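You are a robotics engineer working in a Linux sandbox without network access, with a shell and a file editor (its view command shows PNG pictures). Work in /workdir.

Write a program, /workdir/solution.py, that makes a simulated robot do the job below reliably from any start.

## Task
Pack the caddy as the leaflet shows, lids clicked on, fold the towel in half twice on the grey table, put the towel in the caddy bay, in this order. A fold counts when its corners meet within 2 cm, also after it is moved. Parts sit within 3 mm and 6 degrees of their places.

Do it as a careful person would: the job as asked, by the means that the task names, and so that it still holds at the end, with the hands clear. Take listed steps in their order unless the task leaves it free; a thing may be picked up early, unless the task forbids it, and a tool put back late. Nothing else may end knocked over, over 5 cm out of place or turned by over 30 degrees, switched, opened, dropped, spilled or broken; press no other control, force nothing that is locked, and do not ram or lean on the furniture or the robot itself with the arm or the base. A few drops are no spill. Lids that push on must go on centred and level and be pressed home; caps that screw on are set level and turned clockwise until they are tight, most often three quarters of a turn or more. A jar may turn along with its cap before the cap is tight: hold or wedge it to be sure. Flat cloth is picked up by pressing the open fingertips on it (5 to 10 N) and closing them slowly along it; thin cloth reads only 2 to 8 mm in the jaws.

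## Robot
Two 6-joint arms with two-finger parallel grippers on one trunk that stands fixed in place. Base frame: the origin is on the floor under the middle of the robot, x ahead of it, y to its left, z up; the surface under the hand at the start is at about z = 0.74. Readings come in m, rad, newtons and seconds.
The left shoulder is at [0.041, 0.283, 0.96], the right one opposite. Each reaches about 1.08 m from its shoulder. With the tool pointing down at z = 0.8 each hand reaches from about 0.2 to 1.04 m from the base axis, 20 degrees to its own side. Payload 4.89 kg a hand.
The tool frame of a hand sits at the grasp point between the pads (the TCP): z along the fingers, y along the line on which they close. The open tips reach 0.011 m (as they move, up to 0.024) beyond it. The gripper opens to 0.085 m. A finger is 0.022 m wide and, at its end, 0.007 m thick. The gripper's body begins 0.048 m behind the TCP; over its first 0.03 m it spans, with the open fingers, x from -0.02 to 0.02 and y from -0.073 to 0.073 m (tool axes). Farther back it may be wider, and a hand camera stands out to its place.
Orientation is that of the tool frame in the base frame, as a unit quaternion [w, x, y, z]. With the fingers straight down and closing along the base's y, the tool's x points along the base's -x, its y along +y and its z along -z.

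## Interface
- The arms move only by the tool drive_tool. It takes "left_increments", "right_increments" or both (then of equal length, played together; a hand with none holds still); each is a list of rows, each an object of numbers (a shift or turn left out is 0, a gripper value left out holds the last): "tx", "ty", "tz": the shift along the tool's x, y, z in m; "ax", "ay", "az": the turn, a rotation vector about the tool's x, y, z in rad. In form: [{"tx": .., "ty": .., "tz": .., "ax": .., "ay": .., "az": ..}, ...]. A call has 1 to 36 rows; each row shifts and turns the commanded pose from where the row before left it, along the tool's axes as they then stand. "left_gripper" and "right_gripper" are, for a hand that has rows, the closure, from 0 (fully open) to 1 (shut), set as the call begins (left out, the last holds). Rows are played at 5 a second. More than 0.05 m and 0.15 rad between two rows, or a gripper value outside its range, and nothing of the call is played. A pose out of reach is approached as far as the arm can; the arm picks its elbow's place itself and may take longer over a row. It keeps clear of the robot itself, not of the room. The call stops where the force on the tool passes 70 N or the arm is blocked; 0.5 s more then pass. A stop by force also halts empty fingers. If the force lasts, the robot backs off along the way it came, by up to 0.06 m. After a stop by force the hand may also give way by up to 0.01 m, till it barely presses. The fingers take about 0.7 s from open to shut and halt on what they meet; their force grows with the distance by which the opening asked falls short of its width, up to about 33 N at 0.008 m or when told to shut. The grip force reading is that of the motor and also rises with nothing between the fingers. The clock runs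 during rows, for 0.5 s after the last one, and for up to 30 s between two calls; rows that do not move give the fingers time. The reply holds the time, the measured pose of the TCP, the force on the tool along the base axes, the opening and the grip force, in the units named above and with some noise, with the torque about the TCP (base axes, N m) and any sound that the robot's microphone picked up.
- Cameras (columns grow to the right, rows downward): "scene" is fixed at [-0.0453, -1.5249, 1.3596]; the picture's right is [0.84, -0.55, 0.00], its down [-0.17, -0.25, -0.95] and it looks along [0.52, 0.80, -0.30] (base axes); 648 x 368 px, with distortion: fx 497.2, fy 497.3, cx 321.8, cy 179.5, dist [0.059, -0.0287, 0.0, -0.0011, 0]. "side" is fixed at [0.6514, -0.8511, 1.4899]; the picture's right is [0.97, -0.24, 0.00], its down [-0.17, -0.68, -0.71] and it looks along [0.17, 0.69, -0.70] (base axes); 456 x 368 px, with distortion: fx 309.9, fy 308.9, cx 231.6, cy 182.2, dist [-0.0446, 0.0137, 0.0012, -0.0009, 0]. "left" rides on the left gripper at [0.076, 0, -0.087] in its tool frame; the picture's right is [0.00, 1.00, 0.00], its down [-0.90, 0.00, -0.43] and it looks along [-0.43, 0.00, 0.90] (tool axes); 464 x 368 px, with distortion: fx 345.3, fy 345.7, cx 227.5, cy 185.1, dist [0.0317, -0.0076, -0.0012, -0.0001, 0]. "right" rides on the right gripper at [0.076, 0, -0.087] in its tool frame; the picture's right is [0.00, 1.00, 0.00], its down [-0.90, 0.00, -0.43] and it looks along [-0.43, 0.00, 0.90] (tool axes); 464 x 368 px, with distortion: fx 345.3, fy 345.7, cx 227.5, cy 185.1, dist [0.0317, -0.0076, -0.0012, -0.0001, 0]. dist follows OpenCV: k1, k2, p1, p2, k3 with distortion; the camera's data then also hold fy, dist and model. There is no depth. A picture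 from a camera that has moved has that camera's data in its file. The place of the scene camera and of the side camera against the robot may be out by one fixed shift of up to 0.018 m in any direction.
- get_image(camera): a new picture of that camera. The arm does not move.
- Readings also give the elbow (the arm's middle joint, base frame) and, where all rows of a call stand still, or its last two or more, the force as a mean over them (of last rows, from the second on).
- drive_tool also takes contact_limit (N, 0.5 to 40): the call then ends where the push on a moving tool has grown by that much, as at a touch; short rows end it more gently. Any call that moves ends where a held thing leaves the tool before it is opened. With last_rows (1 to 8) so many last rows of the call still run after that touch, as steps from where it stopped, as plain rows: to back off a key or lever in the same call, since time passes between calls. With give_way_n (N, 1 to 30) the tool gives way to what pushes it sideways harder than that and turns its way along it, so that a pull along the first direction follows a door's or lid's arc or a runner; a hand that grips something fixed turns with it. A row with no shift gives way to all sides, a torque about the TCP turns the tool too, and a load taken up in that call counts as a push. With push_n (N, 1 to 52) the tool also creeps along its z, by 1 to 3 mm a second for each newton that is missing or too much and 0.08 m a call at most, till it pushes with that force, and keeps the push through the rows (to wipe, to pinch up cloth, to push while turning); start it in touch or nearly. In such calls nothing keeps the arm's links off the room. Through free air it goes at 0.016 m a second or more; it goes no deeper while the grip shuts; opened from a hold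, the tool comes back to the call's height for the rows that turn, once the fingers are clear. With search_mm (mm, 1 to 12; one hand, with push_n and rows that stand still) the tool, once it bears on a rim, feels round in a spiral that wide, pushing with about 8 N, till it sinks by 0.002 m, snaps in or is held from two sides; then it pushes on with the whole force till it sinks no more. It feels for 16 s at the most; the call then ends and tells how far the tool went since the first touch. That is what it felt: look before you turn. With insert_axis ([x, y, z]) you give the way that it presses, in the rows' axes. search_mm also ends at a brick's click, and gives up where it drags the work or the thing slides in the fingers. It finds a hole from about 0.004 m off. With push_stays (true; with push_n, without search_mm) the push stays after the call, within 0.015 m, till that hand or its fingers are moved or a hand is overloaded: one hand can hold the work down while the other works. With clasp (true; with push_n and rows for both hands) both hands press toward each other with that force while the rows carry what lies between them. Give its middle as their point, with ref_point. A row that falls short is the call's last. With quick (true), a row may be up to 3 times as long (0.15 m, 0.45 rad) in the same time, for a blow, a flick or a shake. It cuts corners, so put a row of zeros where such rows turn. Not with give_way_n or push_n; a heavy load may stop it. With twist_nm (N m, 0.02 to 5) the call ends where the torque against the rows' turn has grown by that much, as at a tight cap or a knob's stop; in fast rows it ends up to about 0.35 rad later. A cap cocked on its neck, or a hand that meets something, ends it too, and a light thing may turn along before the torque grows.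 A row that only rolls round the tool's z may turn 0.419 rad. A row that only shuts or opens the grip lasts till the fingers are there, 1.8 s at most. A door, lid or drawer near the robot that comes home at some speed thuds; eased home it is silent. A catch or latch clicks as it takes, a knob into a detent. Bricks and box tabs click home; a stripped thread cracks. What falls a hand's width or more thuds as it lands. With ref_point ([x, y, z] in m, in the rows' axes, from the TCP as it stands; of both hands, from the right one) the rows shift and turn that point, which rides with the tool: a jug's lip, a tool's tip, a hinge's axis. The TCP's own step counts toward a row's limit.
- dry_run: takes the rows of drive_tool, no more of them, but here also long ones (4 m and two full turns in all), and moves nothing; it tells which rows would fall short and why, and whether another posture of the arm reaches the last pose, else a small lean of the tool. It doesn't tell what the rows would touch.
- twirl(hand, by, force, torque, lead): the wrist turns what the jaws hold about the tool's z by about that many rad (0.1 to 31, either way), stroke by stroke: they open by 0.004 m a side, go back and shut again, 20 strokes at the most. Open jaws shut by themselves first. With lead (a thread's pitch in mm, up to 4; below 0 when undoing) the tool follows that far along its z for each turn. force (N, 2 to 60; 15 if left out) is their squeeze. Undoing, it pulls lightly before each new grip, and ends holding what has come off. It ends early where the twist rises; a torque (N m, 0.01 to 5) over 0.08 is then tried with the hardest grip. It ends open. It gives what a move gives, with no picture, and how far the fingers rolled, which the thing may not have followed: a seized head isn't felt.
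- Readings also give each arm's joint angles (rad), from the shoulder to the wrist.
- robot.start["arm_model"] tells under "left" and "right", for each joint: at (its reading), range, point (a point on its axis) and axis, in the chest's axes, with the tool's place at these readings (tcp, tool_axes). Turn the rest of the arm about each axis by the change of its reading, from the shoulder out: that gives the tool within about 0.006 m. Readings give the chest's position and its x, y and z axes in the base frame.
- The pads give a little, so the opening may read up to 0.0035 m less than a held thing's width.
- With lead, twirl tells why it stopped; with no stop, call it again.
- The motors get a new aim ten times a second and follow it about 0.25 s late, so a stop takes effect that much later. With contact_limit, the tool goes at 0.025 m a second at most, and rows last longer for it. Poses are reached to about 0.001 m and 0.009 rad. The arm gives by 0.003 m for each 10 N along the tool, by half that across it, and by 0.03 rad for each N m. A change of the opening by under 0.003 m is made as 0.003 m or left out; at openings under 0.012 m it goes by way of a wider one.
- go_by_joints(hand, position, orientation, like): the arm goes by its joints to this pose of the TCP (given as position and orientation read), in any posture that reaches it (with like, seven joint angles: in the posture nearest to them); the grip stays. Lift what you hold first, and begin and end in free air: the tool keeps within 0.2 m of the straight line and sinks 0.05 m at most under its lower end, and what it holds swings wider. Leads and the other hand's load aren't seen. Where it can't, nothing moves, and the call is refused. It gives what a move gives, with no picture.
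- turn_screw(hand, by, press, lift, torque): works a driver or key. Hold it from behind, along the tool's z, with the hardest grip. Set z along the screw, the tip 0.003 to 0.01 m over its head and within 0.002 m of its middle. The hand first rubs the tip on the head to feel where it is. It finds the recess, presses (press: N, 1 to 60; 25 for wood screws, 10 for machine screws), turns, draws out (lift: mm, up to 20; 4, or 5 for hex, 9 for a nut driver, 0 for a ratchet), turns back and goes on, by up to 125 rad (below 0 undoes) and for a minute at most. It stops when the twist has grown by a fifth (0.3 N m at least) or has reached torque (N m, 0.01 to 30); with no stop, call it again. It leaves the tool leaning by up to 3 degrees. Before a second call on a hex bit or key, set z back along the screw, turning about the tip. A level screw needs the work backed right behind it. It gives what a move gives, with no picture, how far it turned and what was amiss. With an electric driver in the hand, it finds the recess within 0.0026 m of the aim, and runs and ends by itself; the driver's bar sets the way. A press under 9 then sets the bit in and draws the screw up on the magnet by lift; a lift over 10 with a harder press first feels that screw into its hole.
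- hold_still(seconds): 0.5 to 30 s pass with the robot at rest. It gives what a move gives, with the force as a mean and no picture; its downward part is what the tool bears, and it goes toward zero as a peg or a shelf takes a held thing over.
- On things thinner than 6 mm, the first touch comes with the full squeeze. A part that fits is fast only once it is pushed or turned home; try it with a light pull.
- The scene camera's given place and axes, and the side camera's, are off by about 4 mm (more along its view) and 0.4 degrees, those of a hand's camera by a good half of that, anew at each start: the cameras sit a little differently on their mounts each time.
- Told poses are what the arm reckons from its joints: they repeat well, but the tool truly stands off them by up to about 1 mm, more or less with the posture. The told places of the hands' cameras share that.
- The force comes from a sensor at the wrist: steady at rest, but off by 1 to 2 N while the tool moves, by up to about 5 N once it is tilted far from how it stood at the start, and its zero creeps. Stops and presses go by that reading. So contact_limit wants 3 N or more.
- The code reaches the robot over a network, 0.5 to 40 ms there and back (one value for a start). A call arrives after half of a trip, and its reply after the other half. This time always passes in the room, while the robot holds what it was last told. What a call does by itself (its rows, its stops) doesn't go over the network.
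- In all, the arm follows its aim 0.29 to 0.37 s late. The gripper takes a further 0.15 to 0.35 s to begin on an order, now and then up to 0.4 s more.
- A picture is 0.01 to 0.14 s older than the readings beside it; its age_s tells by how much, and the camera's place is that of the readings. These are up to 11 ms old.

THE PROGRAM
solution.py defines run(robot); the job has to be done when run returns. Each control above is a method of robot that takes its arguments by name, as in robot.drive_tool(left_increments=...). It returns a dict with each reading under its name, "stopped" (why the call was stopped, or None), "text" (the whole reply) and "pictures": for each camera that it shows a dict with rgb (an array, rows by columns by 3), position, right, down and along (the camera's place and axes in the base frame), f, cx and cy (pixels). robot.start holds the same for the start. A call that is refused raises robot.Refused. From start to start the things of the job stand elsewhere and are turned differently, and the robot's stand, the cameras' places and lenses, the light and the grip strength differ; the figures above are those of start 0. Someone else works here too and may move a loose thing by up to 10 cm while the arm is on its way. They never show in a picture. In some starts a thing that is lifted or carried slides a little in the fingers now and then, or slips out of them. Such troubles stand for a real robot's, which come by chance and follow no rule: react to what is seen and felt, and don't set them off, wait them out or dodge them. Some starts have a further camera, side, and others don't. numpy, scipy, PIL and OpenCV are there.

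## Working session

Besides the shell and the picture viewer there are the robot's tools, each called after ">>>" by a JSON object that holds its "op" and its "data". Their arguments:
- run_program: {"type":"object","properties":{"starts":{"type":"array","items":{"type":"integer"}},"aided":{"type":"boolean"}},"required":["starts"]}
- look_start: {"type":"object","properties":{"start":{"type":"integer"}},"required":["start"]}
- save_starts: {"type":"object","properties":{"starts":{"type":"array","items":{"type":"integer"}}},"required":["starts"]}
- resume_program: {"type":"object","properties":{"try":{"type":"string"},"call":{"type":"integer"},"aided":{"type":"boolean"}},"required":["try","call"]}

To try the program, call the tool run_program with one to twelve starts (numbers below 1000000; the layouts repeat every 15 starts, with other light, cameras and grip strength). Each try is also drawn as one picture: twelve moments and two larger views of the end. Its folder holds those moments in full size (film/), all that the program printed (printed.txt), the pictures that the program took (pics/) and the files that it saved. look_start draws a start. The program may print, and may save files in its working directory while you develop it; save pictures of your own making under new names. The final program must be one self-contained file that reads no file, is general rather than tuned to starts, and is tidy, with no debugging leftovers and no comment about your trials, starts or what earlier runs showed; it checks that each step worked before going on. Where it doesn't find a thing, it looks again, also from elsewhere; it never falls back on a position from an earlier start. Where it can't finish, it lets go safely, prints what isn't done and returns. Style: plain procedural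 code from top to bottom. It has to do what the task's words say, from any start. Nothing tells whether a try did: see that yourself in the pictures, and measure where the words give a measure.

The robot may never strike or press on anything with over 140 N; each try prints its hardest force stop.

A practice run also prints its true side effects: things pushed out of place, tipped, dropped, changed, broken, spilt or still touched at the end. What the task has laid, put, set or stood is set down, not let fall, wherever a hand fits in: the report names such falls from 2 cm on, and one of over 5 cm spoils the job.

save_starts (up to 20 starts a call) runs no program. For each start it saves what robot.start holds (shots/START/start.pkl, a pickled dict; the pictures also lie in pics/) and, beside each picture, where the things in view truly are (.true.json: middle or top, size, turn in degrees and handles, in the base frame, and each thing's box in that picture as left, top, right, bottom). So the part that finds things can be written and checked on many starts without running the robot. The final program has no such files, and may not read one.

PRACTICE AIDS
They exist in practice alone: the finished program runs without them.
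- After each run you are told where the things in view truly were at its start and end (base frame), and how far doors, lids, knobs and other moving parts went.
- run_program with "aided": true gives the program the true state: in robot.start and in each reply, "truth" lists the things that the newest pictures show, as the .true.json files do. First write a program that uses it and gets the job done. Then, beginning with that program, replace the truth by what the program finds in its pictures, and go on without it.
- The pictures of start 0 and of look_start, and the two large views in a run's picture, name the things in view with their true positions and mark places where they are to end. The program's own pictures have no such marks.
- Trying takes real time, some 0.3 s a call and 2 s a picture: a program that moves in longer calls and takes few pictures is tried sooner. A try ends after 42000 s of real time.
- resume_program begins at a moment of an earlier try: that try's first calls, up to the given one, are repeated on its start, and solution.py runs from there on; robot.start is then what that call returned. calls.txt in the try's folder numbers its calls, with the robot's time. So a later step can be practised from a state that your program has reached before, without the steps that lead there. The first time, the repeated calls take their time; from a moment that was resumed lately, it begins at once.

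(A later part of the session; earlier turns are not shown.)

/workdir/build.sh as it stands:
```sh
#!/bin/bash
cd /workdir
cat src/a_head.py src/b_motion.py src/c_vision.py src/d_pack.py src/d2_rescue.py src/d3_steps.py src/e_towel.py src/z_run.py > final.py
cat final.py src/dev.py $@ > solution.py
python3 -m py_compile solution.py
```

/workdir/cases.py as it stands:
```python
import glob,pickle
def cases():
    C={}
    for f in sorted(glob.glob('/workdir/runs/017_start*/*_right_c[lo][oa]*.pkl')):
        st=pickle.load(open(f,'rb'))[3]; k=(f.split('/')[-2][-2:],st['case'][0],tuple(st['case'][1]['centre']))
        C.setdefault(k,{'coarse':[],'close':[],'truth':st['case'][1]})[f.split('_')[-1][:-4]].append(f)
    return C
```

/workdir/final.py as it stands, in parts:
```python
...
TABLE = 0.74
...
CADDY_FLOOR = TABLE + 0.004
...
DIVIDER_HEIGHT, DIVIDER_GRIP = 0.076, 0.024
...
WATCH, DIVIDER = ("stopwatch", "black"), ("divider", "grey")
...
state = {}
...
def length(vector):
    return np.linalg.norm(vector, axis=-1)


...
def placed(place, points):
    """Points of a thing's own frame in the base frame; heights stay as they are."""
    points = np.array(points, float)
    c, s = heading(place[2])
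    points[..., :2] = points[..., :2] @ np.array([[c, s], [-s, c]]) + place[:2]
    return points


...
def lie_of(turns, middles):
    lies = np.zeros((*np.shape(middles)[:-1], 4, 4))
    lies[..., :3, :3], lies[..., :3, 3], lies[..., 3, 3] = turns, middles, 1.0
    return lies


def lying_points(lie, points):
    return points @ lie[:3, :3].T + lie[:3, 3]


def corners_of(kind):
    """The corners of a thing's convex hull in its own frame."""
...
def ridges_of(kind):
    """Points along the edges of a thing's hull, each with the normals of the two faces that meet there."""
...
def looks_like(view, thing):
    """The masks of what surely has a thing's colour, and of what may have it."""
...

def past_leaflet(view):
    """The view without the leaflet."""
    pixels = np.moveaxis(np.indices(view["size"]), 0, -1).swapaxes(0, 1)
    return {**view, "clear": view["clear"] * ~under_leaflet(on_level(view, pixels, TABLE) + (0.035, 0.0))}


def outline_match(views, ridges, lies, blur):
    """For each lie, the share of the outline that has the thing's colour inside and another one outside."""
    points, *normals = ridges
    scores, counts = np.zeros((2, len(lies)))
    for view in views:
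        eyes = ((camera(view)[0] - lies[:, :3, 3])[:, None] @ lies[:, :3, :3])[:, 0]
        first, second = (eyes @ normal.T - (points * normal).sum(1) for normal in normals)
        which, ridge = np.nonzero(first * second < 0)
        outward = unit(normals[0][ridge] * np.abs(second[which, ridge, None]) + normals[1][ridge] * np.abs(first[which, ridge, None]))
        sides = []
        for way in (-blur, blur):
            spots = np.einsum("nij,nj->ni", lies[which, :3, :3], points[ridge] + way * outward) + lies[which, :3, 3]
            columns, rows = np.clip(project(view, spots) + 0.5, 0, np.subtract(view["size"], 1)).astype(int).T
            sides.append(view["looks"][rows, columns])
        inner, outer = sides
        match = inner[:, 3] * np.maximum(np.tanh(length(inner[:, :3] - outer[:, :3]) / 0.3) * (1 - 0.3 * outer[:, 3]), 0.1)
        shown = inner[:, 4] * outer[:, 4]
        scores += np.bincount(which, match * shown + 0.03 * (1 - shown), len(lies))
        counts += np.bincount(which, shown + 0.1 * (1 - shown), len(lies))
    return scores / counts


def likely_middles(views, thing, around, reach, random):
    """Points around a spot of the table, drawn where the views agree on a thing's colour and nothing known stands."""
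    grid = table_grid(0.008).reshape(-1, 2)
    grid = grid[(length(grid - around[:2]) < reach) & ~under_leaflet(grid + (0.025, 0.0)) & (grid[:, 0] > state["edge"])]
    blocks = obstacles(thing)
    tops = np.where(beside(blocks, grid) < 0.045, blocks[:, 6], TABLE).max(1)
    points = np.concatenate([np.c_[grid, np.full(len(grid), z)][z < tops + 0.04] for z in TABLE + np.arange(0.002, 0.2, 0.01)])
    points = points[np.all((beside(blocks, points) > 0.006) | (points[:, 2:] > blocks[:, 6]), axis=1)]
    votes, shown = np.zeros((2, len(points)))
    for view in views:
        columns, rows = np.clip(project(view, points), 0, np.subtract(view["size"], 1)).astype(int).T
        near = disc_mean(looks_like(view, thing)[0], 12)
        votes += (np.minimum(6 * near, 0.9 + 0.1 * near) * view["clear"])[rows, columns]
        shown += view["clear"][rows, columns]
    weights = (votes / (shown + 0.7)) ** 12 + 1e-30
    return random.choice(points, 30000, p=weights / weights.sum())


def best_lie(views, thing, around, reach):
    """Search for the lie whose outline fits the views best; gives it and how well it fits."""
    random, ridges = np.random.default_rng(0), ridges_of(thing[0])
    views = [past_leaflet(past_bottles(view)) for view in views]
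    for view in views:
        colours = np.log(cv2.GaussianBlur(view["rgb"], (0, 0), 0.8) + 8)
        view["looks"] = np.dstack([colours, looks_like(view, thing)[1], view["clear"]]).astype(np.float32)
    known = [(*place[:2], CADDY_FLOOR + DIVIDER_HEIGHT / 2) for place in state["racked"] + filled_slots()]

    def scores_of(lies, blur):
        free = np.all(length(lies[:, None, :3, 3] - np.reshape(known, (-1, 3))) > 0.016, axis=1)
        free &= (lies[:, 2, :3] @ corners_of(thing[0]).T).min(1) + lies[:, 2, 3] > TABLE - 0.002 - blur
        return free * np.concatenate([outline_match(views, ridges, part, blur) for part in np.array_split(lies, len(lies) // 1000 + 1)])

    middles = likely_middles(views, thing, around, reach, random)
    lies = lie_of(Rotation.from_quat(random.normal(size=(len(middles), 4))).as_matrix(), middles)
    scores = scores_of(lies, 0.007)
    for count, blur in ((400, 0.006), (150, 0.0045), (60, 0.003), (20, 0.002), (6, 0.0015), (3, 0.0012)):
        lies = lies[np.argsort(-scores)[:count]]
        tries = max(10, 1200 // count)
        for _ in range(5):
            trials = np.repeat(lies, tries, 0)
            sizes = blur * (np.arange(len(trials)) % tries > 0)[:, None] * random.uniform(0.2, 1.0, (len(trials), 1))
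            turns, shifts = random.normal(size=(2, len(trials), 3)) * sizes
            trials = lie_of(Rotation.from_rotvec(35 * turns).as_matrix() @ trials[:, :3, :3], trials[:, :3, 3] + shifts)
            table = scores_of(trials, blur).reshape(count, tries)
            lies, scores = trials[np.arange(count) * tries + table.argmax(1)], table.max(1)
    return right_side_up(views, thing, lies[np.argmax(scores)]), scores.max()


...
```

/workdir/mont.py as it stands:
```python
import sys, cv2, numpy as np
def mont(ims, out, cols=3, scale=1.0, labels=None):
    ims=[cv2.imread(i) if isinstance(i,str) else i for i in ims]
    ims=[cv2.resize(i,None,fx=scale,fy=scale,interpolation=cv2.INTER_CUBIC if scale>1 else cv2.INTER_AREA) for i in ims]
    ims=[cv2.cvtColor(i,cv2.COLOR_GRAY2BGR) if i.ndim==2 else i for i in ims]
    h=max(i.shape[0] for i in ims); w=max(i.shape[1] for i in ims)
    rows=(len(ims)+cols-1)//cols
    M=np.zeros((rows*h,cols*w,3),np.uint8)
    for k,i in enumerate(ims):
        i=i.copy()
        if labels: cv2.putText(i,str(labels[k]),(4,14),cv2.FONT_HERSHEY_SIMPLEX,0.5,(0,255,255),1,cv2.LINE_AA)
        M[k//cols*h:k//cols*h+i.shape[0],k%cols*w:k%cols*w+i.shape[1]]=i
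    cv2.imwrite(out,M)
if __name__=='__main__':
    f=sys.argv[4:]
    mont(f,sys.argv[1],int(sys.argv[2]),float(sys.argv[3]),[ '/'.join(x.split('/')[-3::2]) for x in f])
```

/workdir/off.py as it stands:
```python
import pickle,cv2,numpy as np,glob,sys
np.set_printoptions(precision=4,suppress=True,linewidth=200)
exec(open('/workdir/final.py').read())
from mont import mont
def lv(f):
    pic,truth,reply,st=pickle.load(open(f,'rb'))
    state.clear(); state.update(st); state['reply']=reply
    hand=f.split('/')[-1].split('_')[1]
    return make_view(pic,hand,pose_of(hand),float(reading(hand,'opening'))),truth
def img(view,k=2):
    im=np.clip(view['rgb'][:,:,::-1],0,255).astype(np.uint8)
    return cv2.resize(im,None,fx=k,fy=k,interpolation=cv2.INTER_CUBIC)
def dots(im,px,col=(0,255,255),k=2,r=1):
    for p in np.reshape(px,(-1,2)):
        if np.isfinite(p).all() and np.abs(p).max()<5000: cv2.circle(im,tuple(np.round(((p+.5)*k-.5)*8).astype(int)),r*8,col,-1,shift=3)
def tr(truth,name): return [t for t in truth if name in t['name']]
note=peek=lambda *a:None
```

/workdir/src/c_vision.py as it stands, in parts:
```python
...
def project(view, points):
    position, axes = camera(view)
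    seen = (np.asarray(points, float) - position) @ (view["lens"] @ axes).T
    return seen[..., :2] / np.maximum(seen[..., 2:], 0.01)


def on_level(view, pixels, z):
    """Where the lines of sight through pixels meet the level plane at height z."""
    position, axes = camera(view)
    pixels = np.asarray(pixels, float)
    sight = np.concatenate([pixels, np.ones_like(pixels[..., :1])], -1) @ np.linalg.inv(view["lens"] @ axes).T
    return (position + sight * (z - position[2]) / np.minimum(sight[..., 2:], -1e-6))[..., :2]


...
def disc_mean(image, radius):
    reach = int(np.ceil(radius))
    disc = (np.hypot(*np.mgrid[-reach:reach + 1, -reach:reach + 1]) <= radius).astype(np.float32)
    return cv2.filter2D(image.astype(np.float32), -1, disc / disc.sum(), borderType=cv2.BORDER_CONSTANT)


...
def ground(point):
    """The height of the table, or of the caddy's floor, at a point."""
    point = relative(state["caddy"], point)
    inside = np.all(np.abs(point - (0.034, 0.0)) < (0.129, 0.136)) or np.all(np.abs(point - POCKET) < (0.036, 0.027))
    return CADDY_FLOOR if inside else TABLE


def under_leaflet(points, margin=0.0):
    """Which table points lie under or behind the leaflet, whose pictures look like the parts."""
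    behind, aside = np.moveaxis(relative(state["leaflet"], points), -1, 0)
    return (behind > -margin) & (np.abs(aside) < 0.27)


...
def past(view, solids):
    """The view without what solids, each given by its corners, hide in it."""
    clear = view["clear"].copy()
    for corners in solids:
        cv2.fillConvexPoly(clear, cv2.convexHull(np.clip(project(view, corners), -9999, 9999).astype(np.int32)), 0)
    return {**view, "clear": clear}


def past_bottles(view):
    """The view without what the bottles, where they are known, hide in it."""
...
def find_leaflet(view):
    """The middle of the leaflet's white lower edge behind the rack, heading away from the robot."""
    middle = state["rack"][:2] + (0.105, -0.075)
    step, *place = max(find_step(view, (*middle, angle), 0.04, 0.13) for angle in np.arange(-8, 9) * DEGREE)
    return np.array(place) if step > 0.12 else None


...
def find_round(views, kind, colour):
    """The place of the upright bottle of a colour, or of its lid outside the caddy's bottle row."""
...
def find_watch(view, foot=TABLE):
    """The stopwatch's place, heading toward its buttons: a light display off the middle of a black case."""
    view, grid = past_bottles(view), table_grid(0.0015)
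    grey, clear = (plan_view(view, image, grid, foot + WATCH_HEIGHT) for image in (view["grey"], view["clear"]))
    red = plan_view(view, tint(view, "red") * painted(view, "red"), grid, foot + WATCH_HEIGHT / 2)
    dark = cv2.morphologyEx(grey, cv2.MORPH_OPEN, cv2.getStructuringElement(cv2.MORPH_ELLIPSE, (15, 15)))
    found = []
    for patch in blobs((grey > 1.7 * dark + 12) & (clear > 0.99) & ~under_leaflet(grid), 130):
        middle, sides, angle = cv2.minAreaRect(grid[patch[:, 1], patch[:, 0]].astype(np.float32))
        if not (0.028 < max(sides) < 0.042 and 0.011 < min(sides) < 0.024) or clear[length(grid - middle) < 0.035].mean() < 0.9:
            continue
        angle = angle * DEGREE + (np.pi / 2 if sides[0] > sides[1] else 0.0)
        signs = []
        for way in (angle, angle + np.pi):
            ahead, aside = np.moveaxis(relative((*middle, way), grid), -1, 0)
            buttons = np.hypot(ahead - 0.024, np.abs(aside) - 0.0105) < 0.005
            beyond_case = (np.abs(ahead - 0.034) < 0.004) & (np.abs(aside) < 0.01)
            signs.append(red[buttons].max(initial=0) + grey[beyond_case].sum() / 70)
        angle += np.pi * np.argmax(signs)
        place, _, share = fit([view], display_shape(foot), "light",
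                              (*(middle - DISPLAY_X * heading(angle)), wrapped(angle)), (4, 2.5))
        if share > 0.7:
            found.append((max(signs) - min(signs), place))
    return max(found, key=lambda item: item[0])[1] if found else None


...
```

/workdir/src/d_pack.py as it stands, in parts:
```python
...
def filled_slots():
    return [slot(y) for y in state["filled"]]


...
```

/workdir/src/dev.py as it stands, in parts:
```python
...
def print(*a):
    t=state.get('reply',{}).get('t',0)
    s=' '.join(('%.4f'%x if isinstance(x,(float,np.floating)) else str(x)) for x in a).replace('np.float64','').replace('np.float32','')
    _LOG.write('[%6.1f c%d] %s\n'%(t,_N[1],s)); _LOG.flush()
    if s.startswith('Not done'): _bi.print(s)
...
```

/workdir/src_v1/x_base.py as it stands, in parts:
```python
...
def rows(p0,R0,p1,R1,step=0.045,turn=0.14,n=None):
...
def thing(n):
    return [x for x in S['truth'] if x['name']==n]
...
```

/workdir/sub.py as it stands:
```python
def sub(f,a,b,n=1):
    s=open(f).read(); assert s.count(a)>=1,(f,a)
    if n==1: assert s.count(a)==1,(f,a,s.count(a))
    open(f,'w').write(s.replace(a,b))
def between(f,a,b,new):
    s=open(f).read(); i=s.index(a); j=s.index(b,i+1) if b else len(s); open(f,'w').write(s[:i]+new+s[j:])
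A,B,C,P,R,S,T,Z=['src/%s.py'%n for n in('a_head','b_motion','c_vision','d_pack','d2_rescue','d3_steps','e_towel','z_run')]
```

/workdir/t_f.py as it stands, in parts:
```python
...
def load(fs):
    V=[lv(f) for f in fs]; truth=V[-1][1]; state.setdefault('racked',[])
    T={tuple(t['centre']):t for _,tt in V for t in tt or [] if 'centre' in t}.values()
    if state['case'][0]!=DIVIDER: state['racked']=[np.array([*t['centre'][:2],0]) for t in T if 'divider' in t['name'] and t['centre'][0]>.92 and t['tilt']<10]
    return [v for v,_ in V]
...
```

View /workdir/v/a.png

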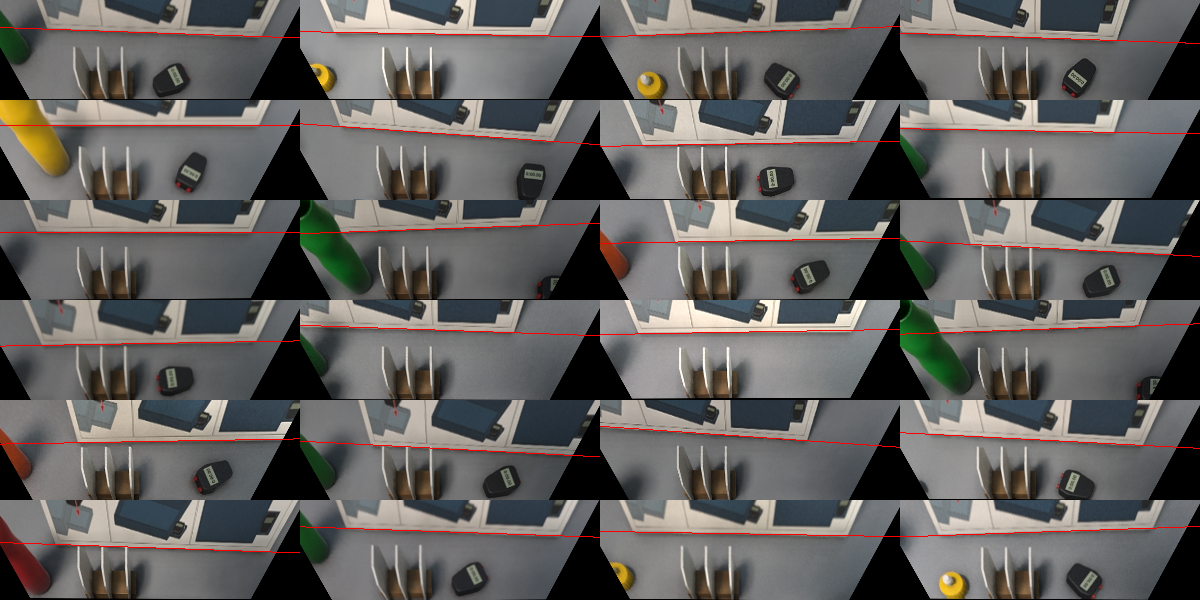

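```bash
cd /workdir && cat > e2.py <<'EOF'
from sub import *
between(R,'def past_leaflet','def outline_match','''def past_known(view):
    """The view without the leaflet and without the bottles and dividers that are known to stand in it."""
    pixels = np.moveaxis(np.indices(view["size"]), 0, -1).swapaxes(0, 1)
    divider = corners_of("divider") * (1.04, 1.8, 1.03) + (0.0, 0.0, CADDY_FLOOR + DIVIDER_HEIGHT / 2)
    view = {**view, "clear": view["clear"] * ~under_leaflet(on_level(view, pixels, TABLE), 0.004)}
    return past(past_bottles(view), [placed(place, divider) for place in state["racked"] + filled_slots()])


''')
sub(R,'~under_leaflet(grid + (0.025, 0.0))','~under_leaflet(grid)')
sub(R,'''    points = np.concatenate([np.c_[grid, np.full(len(grid), z)][z < tops + 0.04] for z in TABLE + np.arange(0.002, 0.2, 0.01)])
''','''    tops += corners_of(thing[0]).max() + 0.005
    points = np.concatenate([np.c_[grid, np.full(len(grid), z)][z < tops] for z in TABLE + np.arange(0.002, 0.2, 0.01)])
''')
sub(R,'''    views = [past_leaflet(past_bottles(view)) for view in views]
''','''    views = [past_known(view) for view in views]
''')
sub(R,'''    known = [(*place[:2], CADDY_FLOOR + DIVIDER_HEIGHT / 2) for place in state["racked"] + filled_slots()]
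''','')
sub(R,'''        free = np.all(length(lies[:, None, :3, 3] - np.reshape(known, (-1, 3))) > 0.016, axis=1)
        free &= (lies''','''        free = (lies''')
EOF
python3 e2.py && ./build.sh && cat > t_g.py <<'EOF'
exec(open('off.py').read())
import time
C=pickle.load(open('v/c19.pkl','rb'))
for i in map(int,sys.argv[1].split(',')):
    c=C[i]; d=c['files'][0].rsplit('/',1)[0]; lf=find_leaflet(lv(d+'/017_right_view_from.pkl')[0])
    V=[lv(f)[0] for f in c['files']]; thing=c['thing']; state['leaflet']=lf; t=time.time()
    around=state['fallen'][thing] if state['fallen'].get(thing) is not None else c['found']
    lie,sc=best_lie(V,thing,around,.12); dt=time.time()-t
    up=find_round(V,*thing) if thing[0]=='bottle' else [find_watch(v,ground(around)) for v in V[1::2]] if thing==WATCH else None
    cen=lie[:3,3]+(0.0085*lie[:3,2] if thing[0]=='lid' else 0)
    T=min(c['truth'],key=lambda t:length(t['centre']-cen))
    print(i,c['run'][-2:],thing[0],'was %.2f now %.2f'%(c['score'],sc),'err',np.round(1000*(cen-T['centre'])).astype(int),'tilt %d (%d)'%(np.degrees(np.arccos(lie[2,2])),T['tilt']),T['centre'],'up',up,'%ds'%dt,flush=True)
EOF
python3 t_g.py 114,115,138,140,0,20,37,68,93,96,2,4,5,23,25,52,54,55,99,148 & python3 t_g.py 87,90,91,92,136,1,50,134,98,122,124,149; wait
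```

```text
114 81 divider was 0.56 now 0.65 err [0 1 4] tilt 95 (90) [1.039, -0.317, 0.772] up None 4s
87 78 stopwatch was 0.71 now 0.71 err [0 0 1] tilt 175 (180) [0.703, -0.69, 0.75] up [None, None] 5s
115 81 divider was 0.63 now 0.70 err [0 1 3] tilt 97 (90) [1.039, -0.317, 0.772] up None 3s
90 78 stopwatch was 0.63 now 0.63 err [-1  0  1] tilt 89 (90) [0.732, -0.431, 0.766] up [None, None] 3s
138 83 divider was 0.60 now 0.75 err [ 0  0 -1] tilt 168 (4) [1.012, -0.445, 0.78] up None 3s
91 78 stopwatch was 0.66 now 0.65 err [-1  1  3] tilt 148 (180) [0.74, -0.486, 0.754] up [None, None] 3s
140 83 divider was 0.78 now 0.78 err [-1  0  1] tilt 90 (90) [0.603, -0.1, 0.742] up None 3s
92 78 stopwatch was 0.65 now 0.65 err [-2 -1  6] tilt 162 (0) [0.724, -0.469, 0.754] up [array([ 0.7225, -0.4698, -1.8117]), array([ 0.723 , -0.4692, -1.812 ])] 3s
0 72 divider was 0.85 now 0.85 err [1 1 1] tilt 46 (47) [0.853, -0.403, 0.817] up None 3s
136 82 stopwatch was 0.67 now 0.67 err [1 0 2] tilt 3 (0) [0.766, -0.66, 0.75] up [array([ 0.766 , -0.6588, -0.6658]), None] 3s
20 74 divider was 0.68 now 0.67 err [ 0 -1  2] tilt 87 (90) [0.932, -0.362, 0.772] up None 3s
1 72 lid was 0.94 now 0.94 err [0 1 1] tilt 0 (0) [0.887, -0.18, 0.757] up None 3s
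37 75 divider was 0.68 now 0.70 err [0 0 1] tilt 87 (90) [1.015, -0.285, 0.742] up None 3s
50 75 lid was 0.93 now 0.94 err [-1  1  1] tilt 137 (136) [0.787, -0.208, 0.755] up None 3s
68 77 divider was 0.84 now 0.84 err [-1  0  1] tilt 45 (45) [0.861, -0.399, 0.817] up None 3s
134 82 lid was 0.93 now 0.36 err [-28 182 -27] tilt 19 (0) [0.869, -0.392, 0.889] up None 3s
93 79 divider was 0.67 now 0.68 err [0 0 1] tilt 88 (90) [0.991, -0.349, 0.742] up None 3s
98 79 lid was 0.90 now 0.89 err [-1 -4  1] tilt 23 (0) [0.754, -0.348, 0.761] up None 3s
96 79 divider was 0.77 now 0.77 err [-1  0  1] tilt 89 (90) [0.604, -0.149, 0.742] up None 3s
122 81 bottle was 0.75 now 0.74 err [-3 -1  1] tilt 93 (91) [0.731, -0.223, 0.771] up None 3s
2 73 bottle was 0.76 now 0.77 err [  1 -12  -1] tilt 88 (90) [0.821, -0.184, 0.767] up [ 0.8264 -0.2263  0.    ] 3s
124 81 bottle was 0.34 now 0.65 err [3 0 6] tilt 5 (0) [0.739, -0.311, 0.814] up [ 0.7395 -0.3106  0.    ] 3s
4 73 bottle was 0.91 now 0.90 err [0 0 2] tilt 65 (68) [0.748, -0.363, 0.794] up None 3s
149 83 bottle was 0.46 now 0.63 err [-1  1 10] tilt 2 (0) [0.73, -0.394, 0.814] up [ 0.7294 -0.3928  0.    ] 4s
5 73 bottle was 0.40 now 0.71 err [ 0  1 10] tilt 0 (0) [0.73, -0.444, 0.814] up [ 0.7298 -0.4428  0.    ] 3s
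23 74 bottle was 0.62 now 0.63 err [ 1 -1 14] tilt 2 (0) [0.759, -0.246, 0.814] up [ 0.7586 -0.2474  0.    ] 3s
25 74 bottle was 0.40 now 0.67 err [-1 -1 13] tilt 0 (0) [0.718, -0.316, 0.814] up [ 0.7175 -0.3176  0.    ] 3s
52 76 bottle was 0.80 now 0.80 err [-1  1 -1] tilt 91 (91) [1.048, -0.026, 0.767] up None 3s
54 76 bottle was 0.76 now 0.79 err [0 1 3] tilt 87 (91) [0.751, -0.423, 0.771] up None 3s
55 76 bottle was 0.44 now 0.69 err [ 0  1 12] tilt 0 (0) [0.72, -0.408, 0.814] up [ 0.7196 -0.4065  0.    ] 3s
99 80 bottle was 0.56 now 0.57 err [ 0  0 10] tilt 2 (0) [0.924, -0.136, 0.81] up [ 0.9248 -0.1361  0.    ] 3s
148 83 bottle was 0.73 now 0.72 err [ 0 -1  1] tilt 35 (36) [0.948, -0.34, 0.81] up None 3s
```

```bash
cd /workdir && cat > t_h.py <<'EOF'
exec(open('off.py').read())
C=pickle.load(open('v/c19.pkl','rb')); rows=[]
for i in map(int,sys.argv[1].split(',')):
    c=C[i]; d=c['files'][0].rsplit('/',1)[0]; lf=find_leaflet(lv(d+'/017_right_view_from.pkl')[0])
    V=[lv(f)[0] for f in c['files']]; thing=c['thing']; state['leaflet']=lf
    lie,sc=best_lie(V,thing,state['fallen'][thing],.12); r=[]
    for v in V:
        p=project(v,lie[:3,3]).round().astype(int); h=85; im=img(v,2); m=cv2.resize(past_known(v)['clear'],None,fx=2,fy=2); im[m==0]=im[m==0]*[1,.7,.7]
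        dots(im,project(v,lying_points(lie,corners_of(thing[0]))),r=2,col=(0,0,255))
        r.append(np.pad(im,((400,400),(400,400),(0,0)))[2*(p[1]-h)+400:2*(p[1]+h)+400,2*(p[0]-h)+400:2*(p[0]+h)+400][::-1,::-1])
    rows.append(np.hstack(r))
cv2.imwrite('v/a.png',np.vstack(rows))
EOF
python3 t_h.py 138,115
```

```text
(no output)
```

View /workdir/v/a.png

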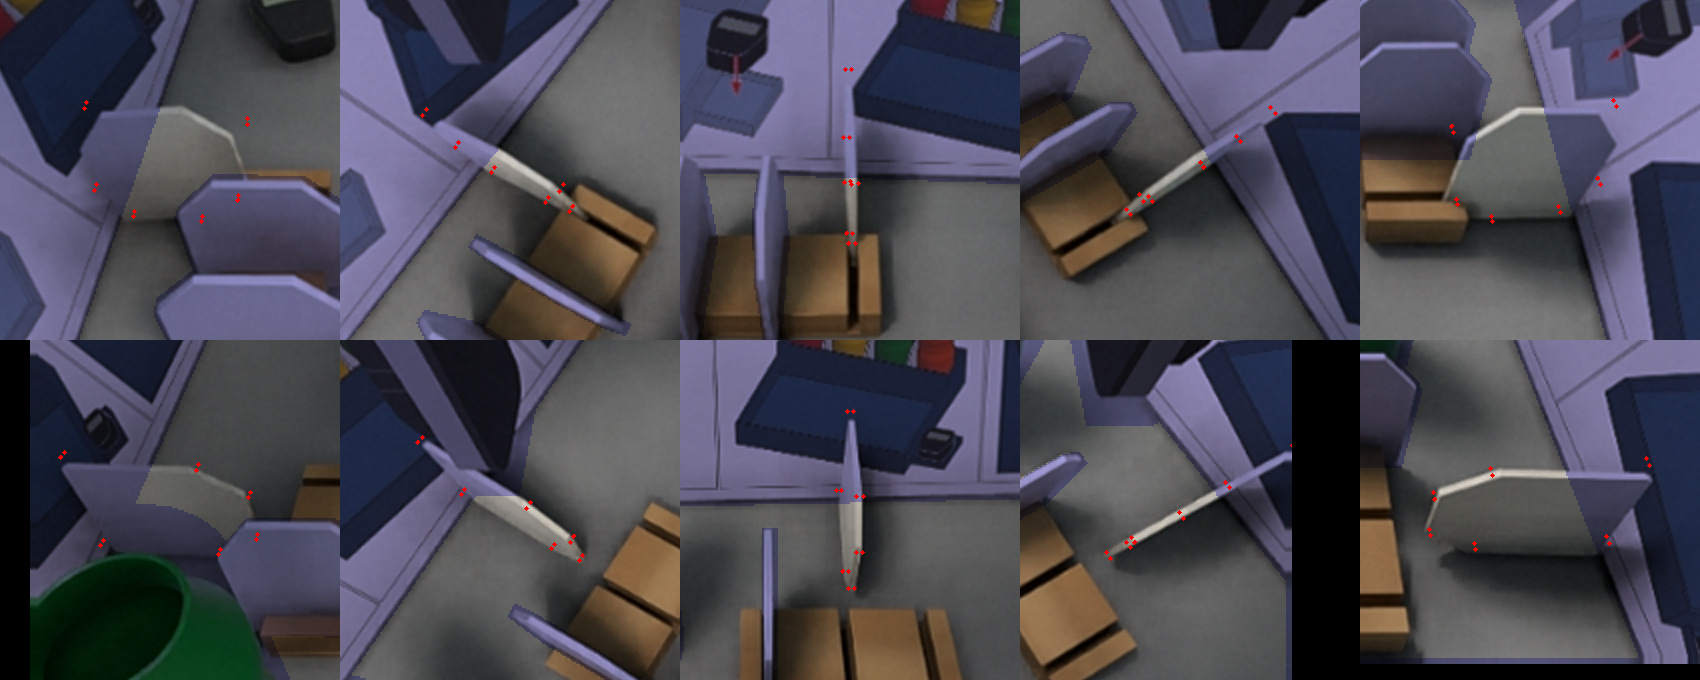

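```bash
cd /workdir && cat > e3.py <<'EOF'
from sub import *
between(R,'def past_known','def outline_match','''def past_known(view):
    """The view without the bottles and dividers that are known to stand in it."""
    divider = corners_of("divider") * (1.04, 1.8, 1.03) + (0.0, 0.0, CADDY_FLOOR + DIVIDER_HEIGHT / 2)
    return past(past_bottles(view), [placed(place, divider) for place in state["racked"] + filled_slots()])


''')
sub(R,'''        near = disc_mean(looks_like(view, thing)[0], 12)
        votes += (np.minimum(6 * near, 0.9 + 0.1 * near) * view["clear"])[rows, columns]
        shown += view["clear"][rows, columns]
''','''        pixels = np.moveaxis(np.indices(view["size"]), 0, -1).swapaxes(0, 1)
        clear = view["clear"] * ~under_leaflet(on_level(view, pixels, TABLE), 0.004)
        near = disc_mean(looks_like(view, thing)[0] * clear, 12)
        votes += (np.minimum(6 * near, 0.9 + 0.1 * near) * clear)[rows, columns]
        shown += clear[rows, columns]
''')
EOF
python3 e3.py && ./build.sh && sed -i "s/state.setdefault('racked',\[\])$/state.setdefault('racked',[]); state.setdefault('filled',[]); R_=dict(state); lf=find_leaflet(lv(sorted(glob.glob(fs[0].rsplit('\/',1)[0]+'\/017_right*.pkl'))[0])[0]); state.clear(); state.update(R_,leaflet=lf)/" t_f.py && (python3 t_g.py 114,115,138,0,20,37,39,68,93,52,148,87,136; python3 t_f.py lid) > v/o1.txt & cd /workdir; sleep 3; python3 t_f.py divider; wait; cat v/o1.txt
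```

```text
114 81 divider was 0.56 now 0.70 err [0 1 1] tilt 87 (90) [1.039, -0.317, 0.772] up None 3s
115 81 divider was 0.63 now 0.70 err [1 1 2] tilt 89 (90) [1.039, -0.317, 0.772] up None 3s
138 83 divider was 0.60 now 0.63 err [ 0  0 -1] tilt 179 (4) [1.012, -0.445, 0.78] up None 3s
0 72 divider was 0.85 now 0.86 err [1 0 1] tilt 48 (47) [0.853, -0.403, 0.817] up None 3s
20 74 divider was 0.68 now 0.66 err [ 0 -2  2] tilt 86 (90) [0.932, -0.362, 0.772] up None 3s
37 75 divider was 0.68 now 0.70 err [-1 -1  1] tilt 87 (90) [1.015, -0.285, 0.742] up None 3s
39 75 divider was 0.68 now 0.69 err [0 0 1] tilt 87 (90) [0.996, -0.251, 0.742] up None 3s
68 77 divider was 0.84 now 0.85 err [-1  0  1] tilt 43 (45) [0.861, -0.399, 0.817] up None 3s
93 79 divider was 0.67 now 0.68 err [0 0 1] tilt 89 (90) [0.991, -0.349, 0.742] up None 3s
52 76 bottle was 0.80 now 0.80 err [-1  1 -1] tilt 91 (91) [1.048, -0.026, 0.767] up None 3s
148 83 bottle was 0.73 now 0.71 err [-1 -1  0] tilt 34 (36) [0.948, -0.34, 0.81] up None 3s
87 78 stopwatch was 0.71 now 0.71 err [-1  0  1] tilt 176 (180) [0.703, -0.69, 0.75] up [None, None] 3s
136 82 stopwatch was 0.67 now 0.67 err [1 0 1] tilt 3 (0) [0.766, -0.66, 0.75] up [array([ 0.766 , -0.6588, -0.6658]), None] 4sTraceback (most recent call last):
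  File "/workdir/t_f.py", line 15, in <module>
    V=load(c[st]); t=time.time(); lie,sc=best_lie(V,k[1],*((slot(0.0),{'divider': 0.2, 'stopwatch': 0.35}.get(k[1][0], 1.0)) if st=='coarse' else (np.add(c['truth']['centre'],.03),.12))); up=np.degrees(np.arccos(lie[2,2]))
  File "/workdir/t_f.py", line 5, in load
    V=[lv(f) for f in fs]; truth=V[-1][1]; state.setdefault('racked',[]); state.setdefault('filled',[]); R_=dict(state); lf=find_leaflet(lv(sorted(glob.glob(fs[0].rsplit('/',1)[0]+'/017_right*.pkl'))[0])[0]); state.clear(); state.update(R_,leaflet=lf)
                                                                                                                                            ~~~~~~~~~~~~~~~~~~~~~~~~~~~~~~~~~~~~~~~~~~~~~~~~~~~~~~~~~~~^^^
IndexError: list index out of range
Traceback (most recent call last):
  File "/workdir/t_f.py", line 15, in <module>
    V=load(c[st]); t=time.time(); lie,sc=best_lie(V,k[1],*((slot(0.0),{'divider': 0.2, 'stopwatch': 0.35}.get(k[1][0], 1.0)) if st=='coarse' else (np.add(c['truth']['centre'],.03),.12))); up=np.degrees(np.arccos(lie[2,2]))
  File "/workdir/t_f.py", line 5, in load
    V=[lv(f) for f in fs]; truth=V[-1][1]; state.setdefault('racked',[]); state.setdefault('filled',[]); R_=dict(state); lf=find_leaflet(lv(sorted(glob.glob(fs[0].rsplit('/',1)[0]+'/017_right*.pkl'))[0])[0]); state.clear(); state.update(R_,leaflet=lf)
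                                                                                                                                            ~~~~~~~~~~~~~~~~~~~~~~~~~~~~~~~~~~~~~~~~~~~~~~~~~~~~~~~~~~~^^^
IndexError: list index out of range
```

```bash
cd /workdir && cat > t_h2.py <<'EOF'
exec(open('off.py').read())
C=pickle.load(open('v/c19.pkl','rb')); rows=[]
c=C[138]; d=c['files'][0].rsplit('/',1)[0]; lf=find_leaflet(lv(d+'/017_right_view_from.pkl')[0])
V=[lv(f)[0] for f in c['files']]; thing=c['thing']; state['leaflet']=lf
lie,sc=best_lie(V,thing,state['fallen'][thing],.12)
views=[past_known(v) for v in V]; rid=ridges_of('divider')
for view in views:
    colours = np.log(cv2.GaussianBlur(view["rgb"], (0, 0), 0.8) + 8)
    view["looks"] = np.dstack([colours, looks_like(view, thing)[1], view["clear"]]).astype(np.float32)
rng=np.random.default_rng(1)
for name,l in(('found',lie),('flip',lie@np.diag([1.,-1,-1,1]))):
    print(name,[round(outline_match(views,rid,l[None],b)[0],2) for b in(.007,.0045,.003,.002,.0012)])
    for b in(.003,.002,.0012,.0012):
        for _ in range(5):
            t,s=rng.normal(size=(2,400,3))*b*rng.uniform(0,1,(400,1)); T=lie_of(Rotation.from_rotvec(35*t).as_matrix()@l[:3,:3],l[:3,3]+s); S=outline_match(views,rid,T,b); l=T[S.argmax()]
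    print(S.max(),l[:3,2:].T,[round(outline_match([v],rid,l[None],.0012)[0],2) for v in views])
    r=[]
    for v in views:
        p=project(v,lie[:3,3]).round().astype(int); h=85; im=img(v,2); m=cv2.resize(v['looks'][...,3],None,fx=2,fy=2); im[m<.5]=im[m<.5]*[1,.7,.7]
        dots(im,project(v,lying_points(l,rid[0])),r=1,col=(0,0,255))
        r.append(np.pad(im,((400,400),(400,400),(0,0)))[2*(p[1]-h)+400:2*(p[1]+h)+400,2*(p[0]-h)+400:2*(p[0]+h)+400][::-1,::-1])
    rows.append(np.hstack(r))
cv2.imwrite('v/a.png',np.vstack(rows))
EOF
python3 t_h2.py; ls runs/017_start60 | head -12
```

```text
found [np.float64(0.55), np.float64(0.65), np.float64(0.68), np.float64(0.67), np.float64(0.63)]
0.626035420465219 [[ 0.0172  0.0067 -0.9998]
 [ 1.0109 -0.4455  0.7793]] [np.float64(0.29), np.float64(0.73), np.float64(0.7), np.float64(0.73), np.float64(0.6)]
flip [np.float64(0.53), np.float64(0.6), np.float64(0.65), np.float64(0.67), np.float64(0.6)]
0.6349945447399696 [[-0.0382 -0.0026  0.9993]
 [ 1.0131 -0.4452  0.7821]] [np.float64(0.59), np.float64(0.78), np.float64(0.64), np.float64(0.64), np.float64(0.5)]
003_right_search_for.pkl
005_right_calibrate.pkl
007_right_calibrate.pkl
009_right_calibrate.pkl
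011_right_calibrate.pkl
013_right_calibrate.pkl
015_right_search_for.pkl
016_left_locate.pkl
018_right_locate.pkl
020_right_racked_dividers.pkl
022_right_pick_divider.pkl
032_right_check.pkl
```

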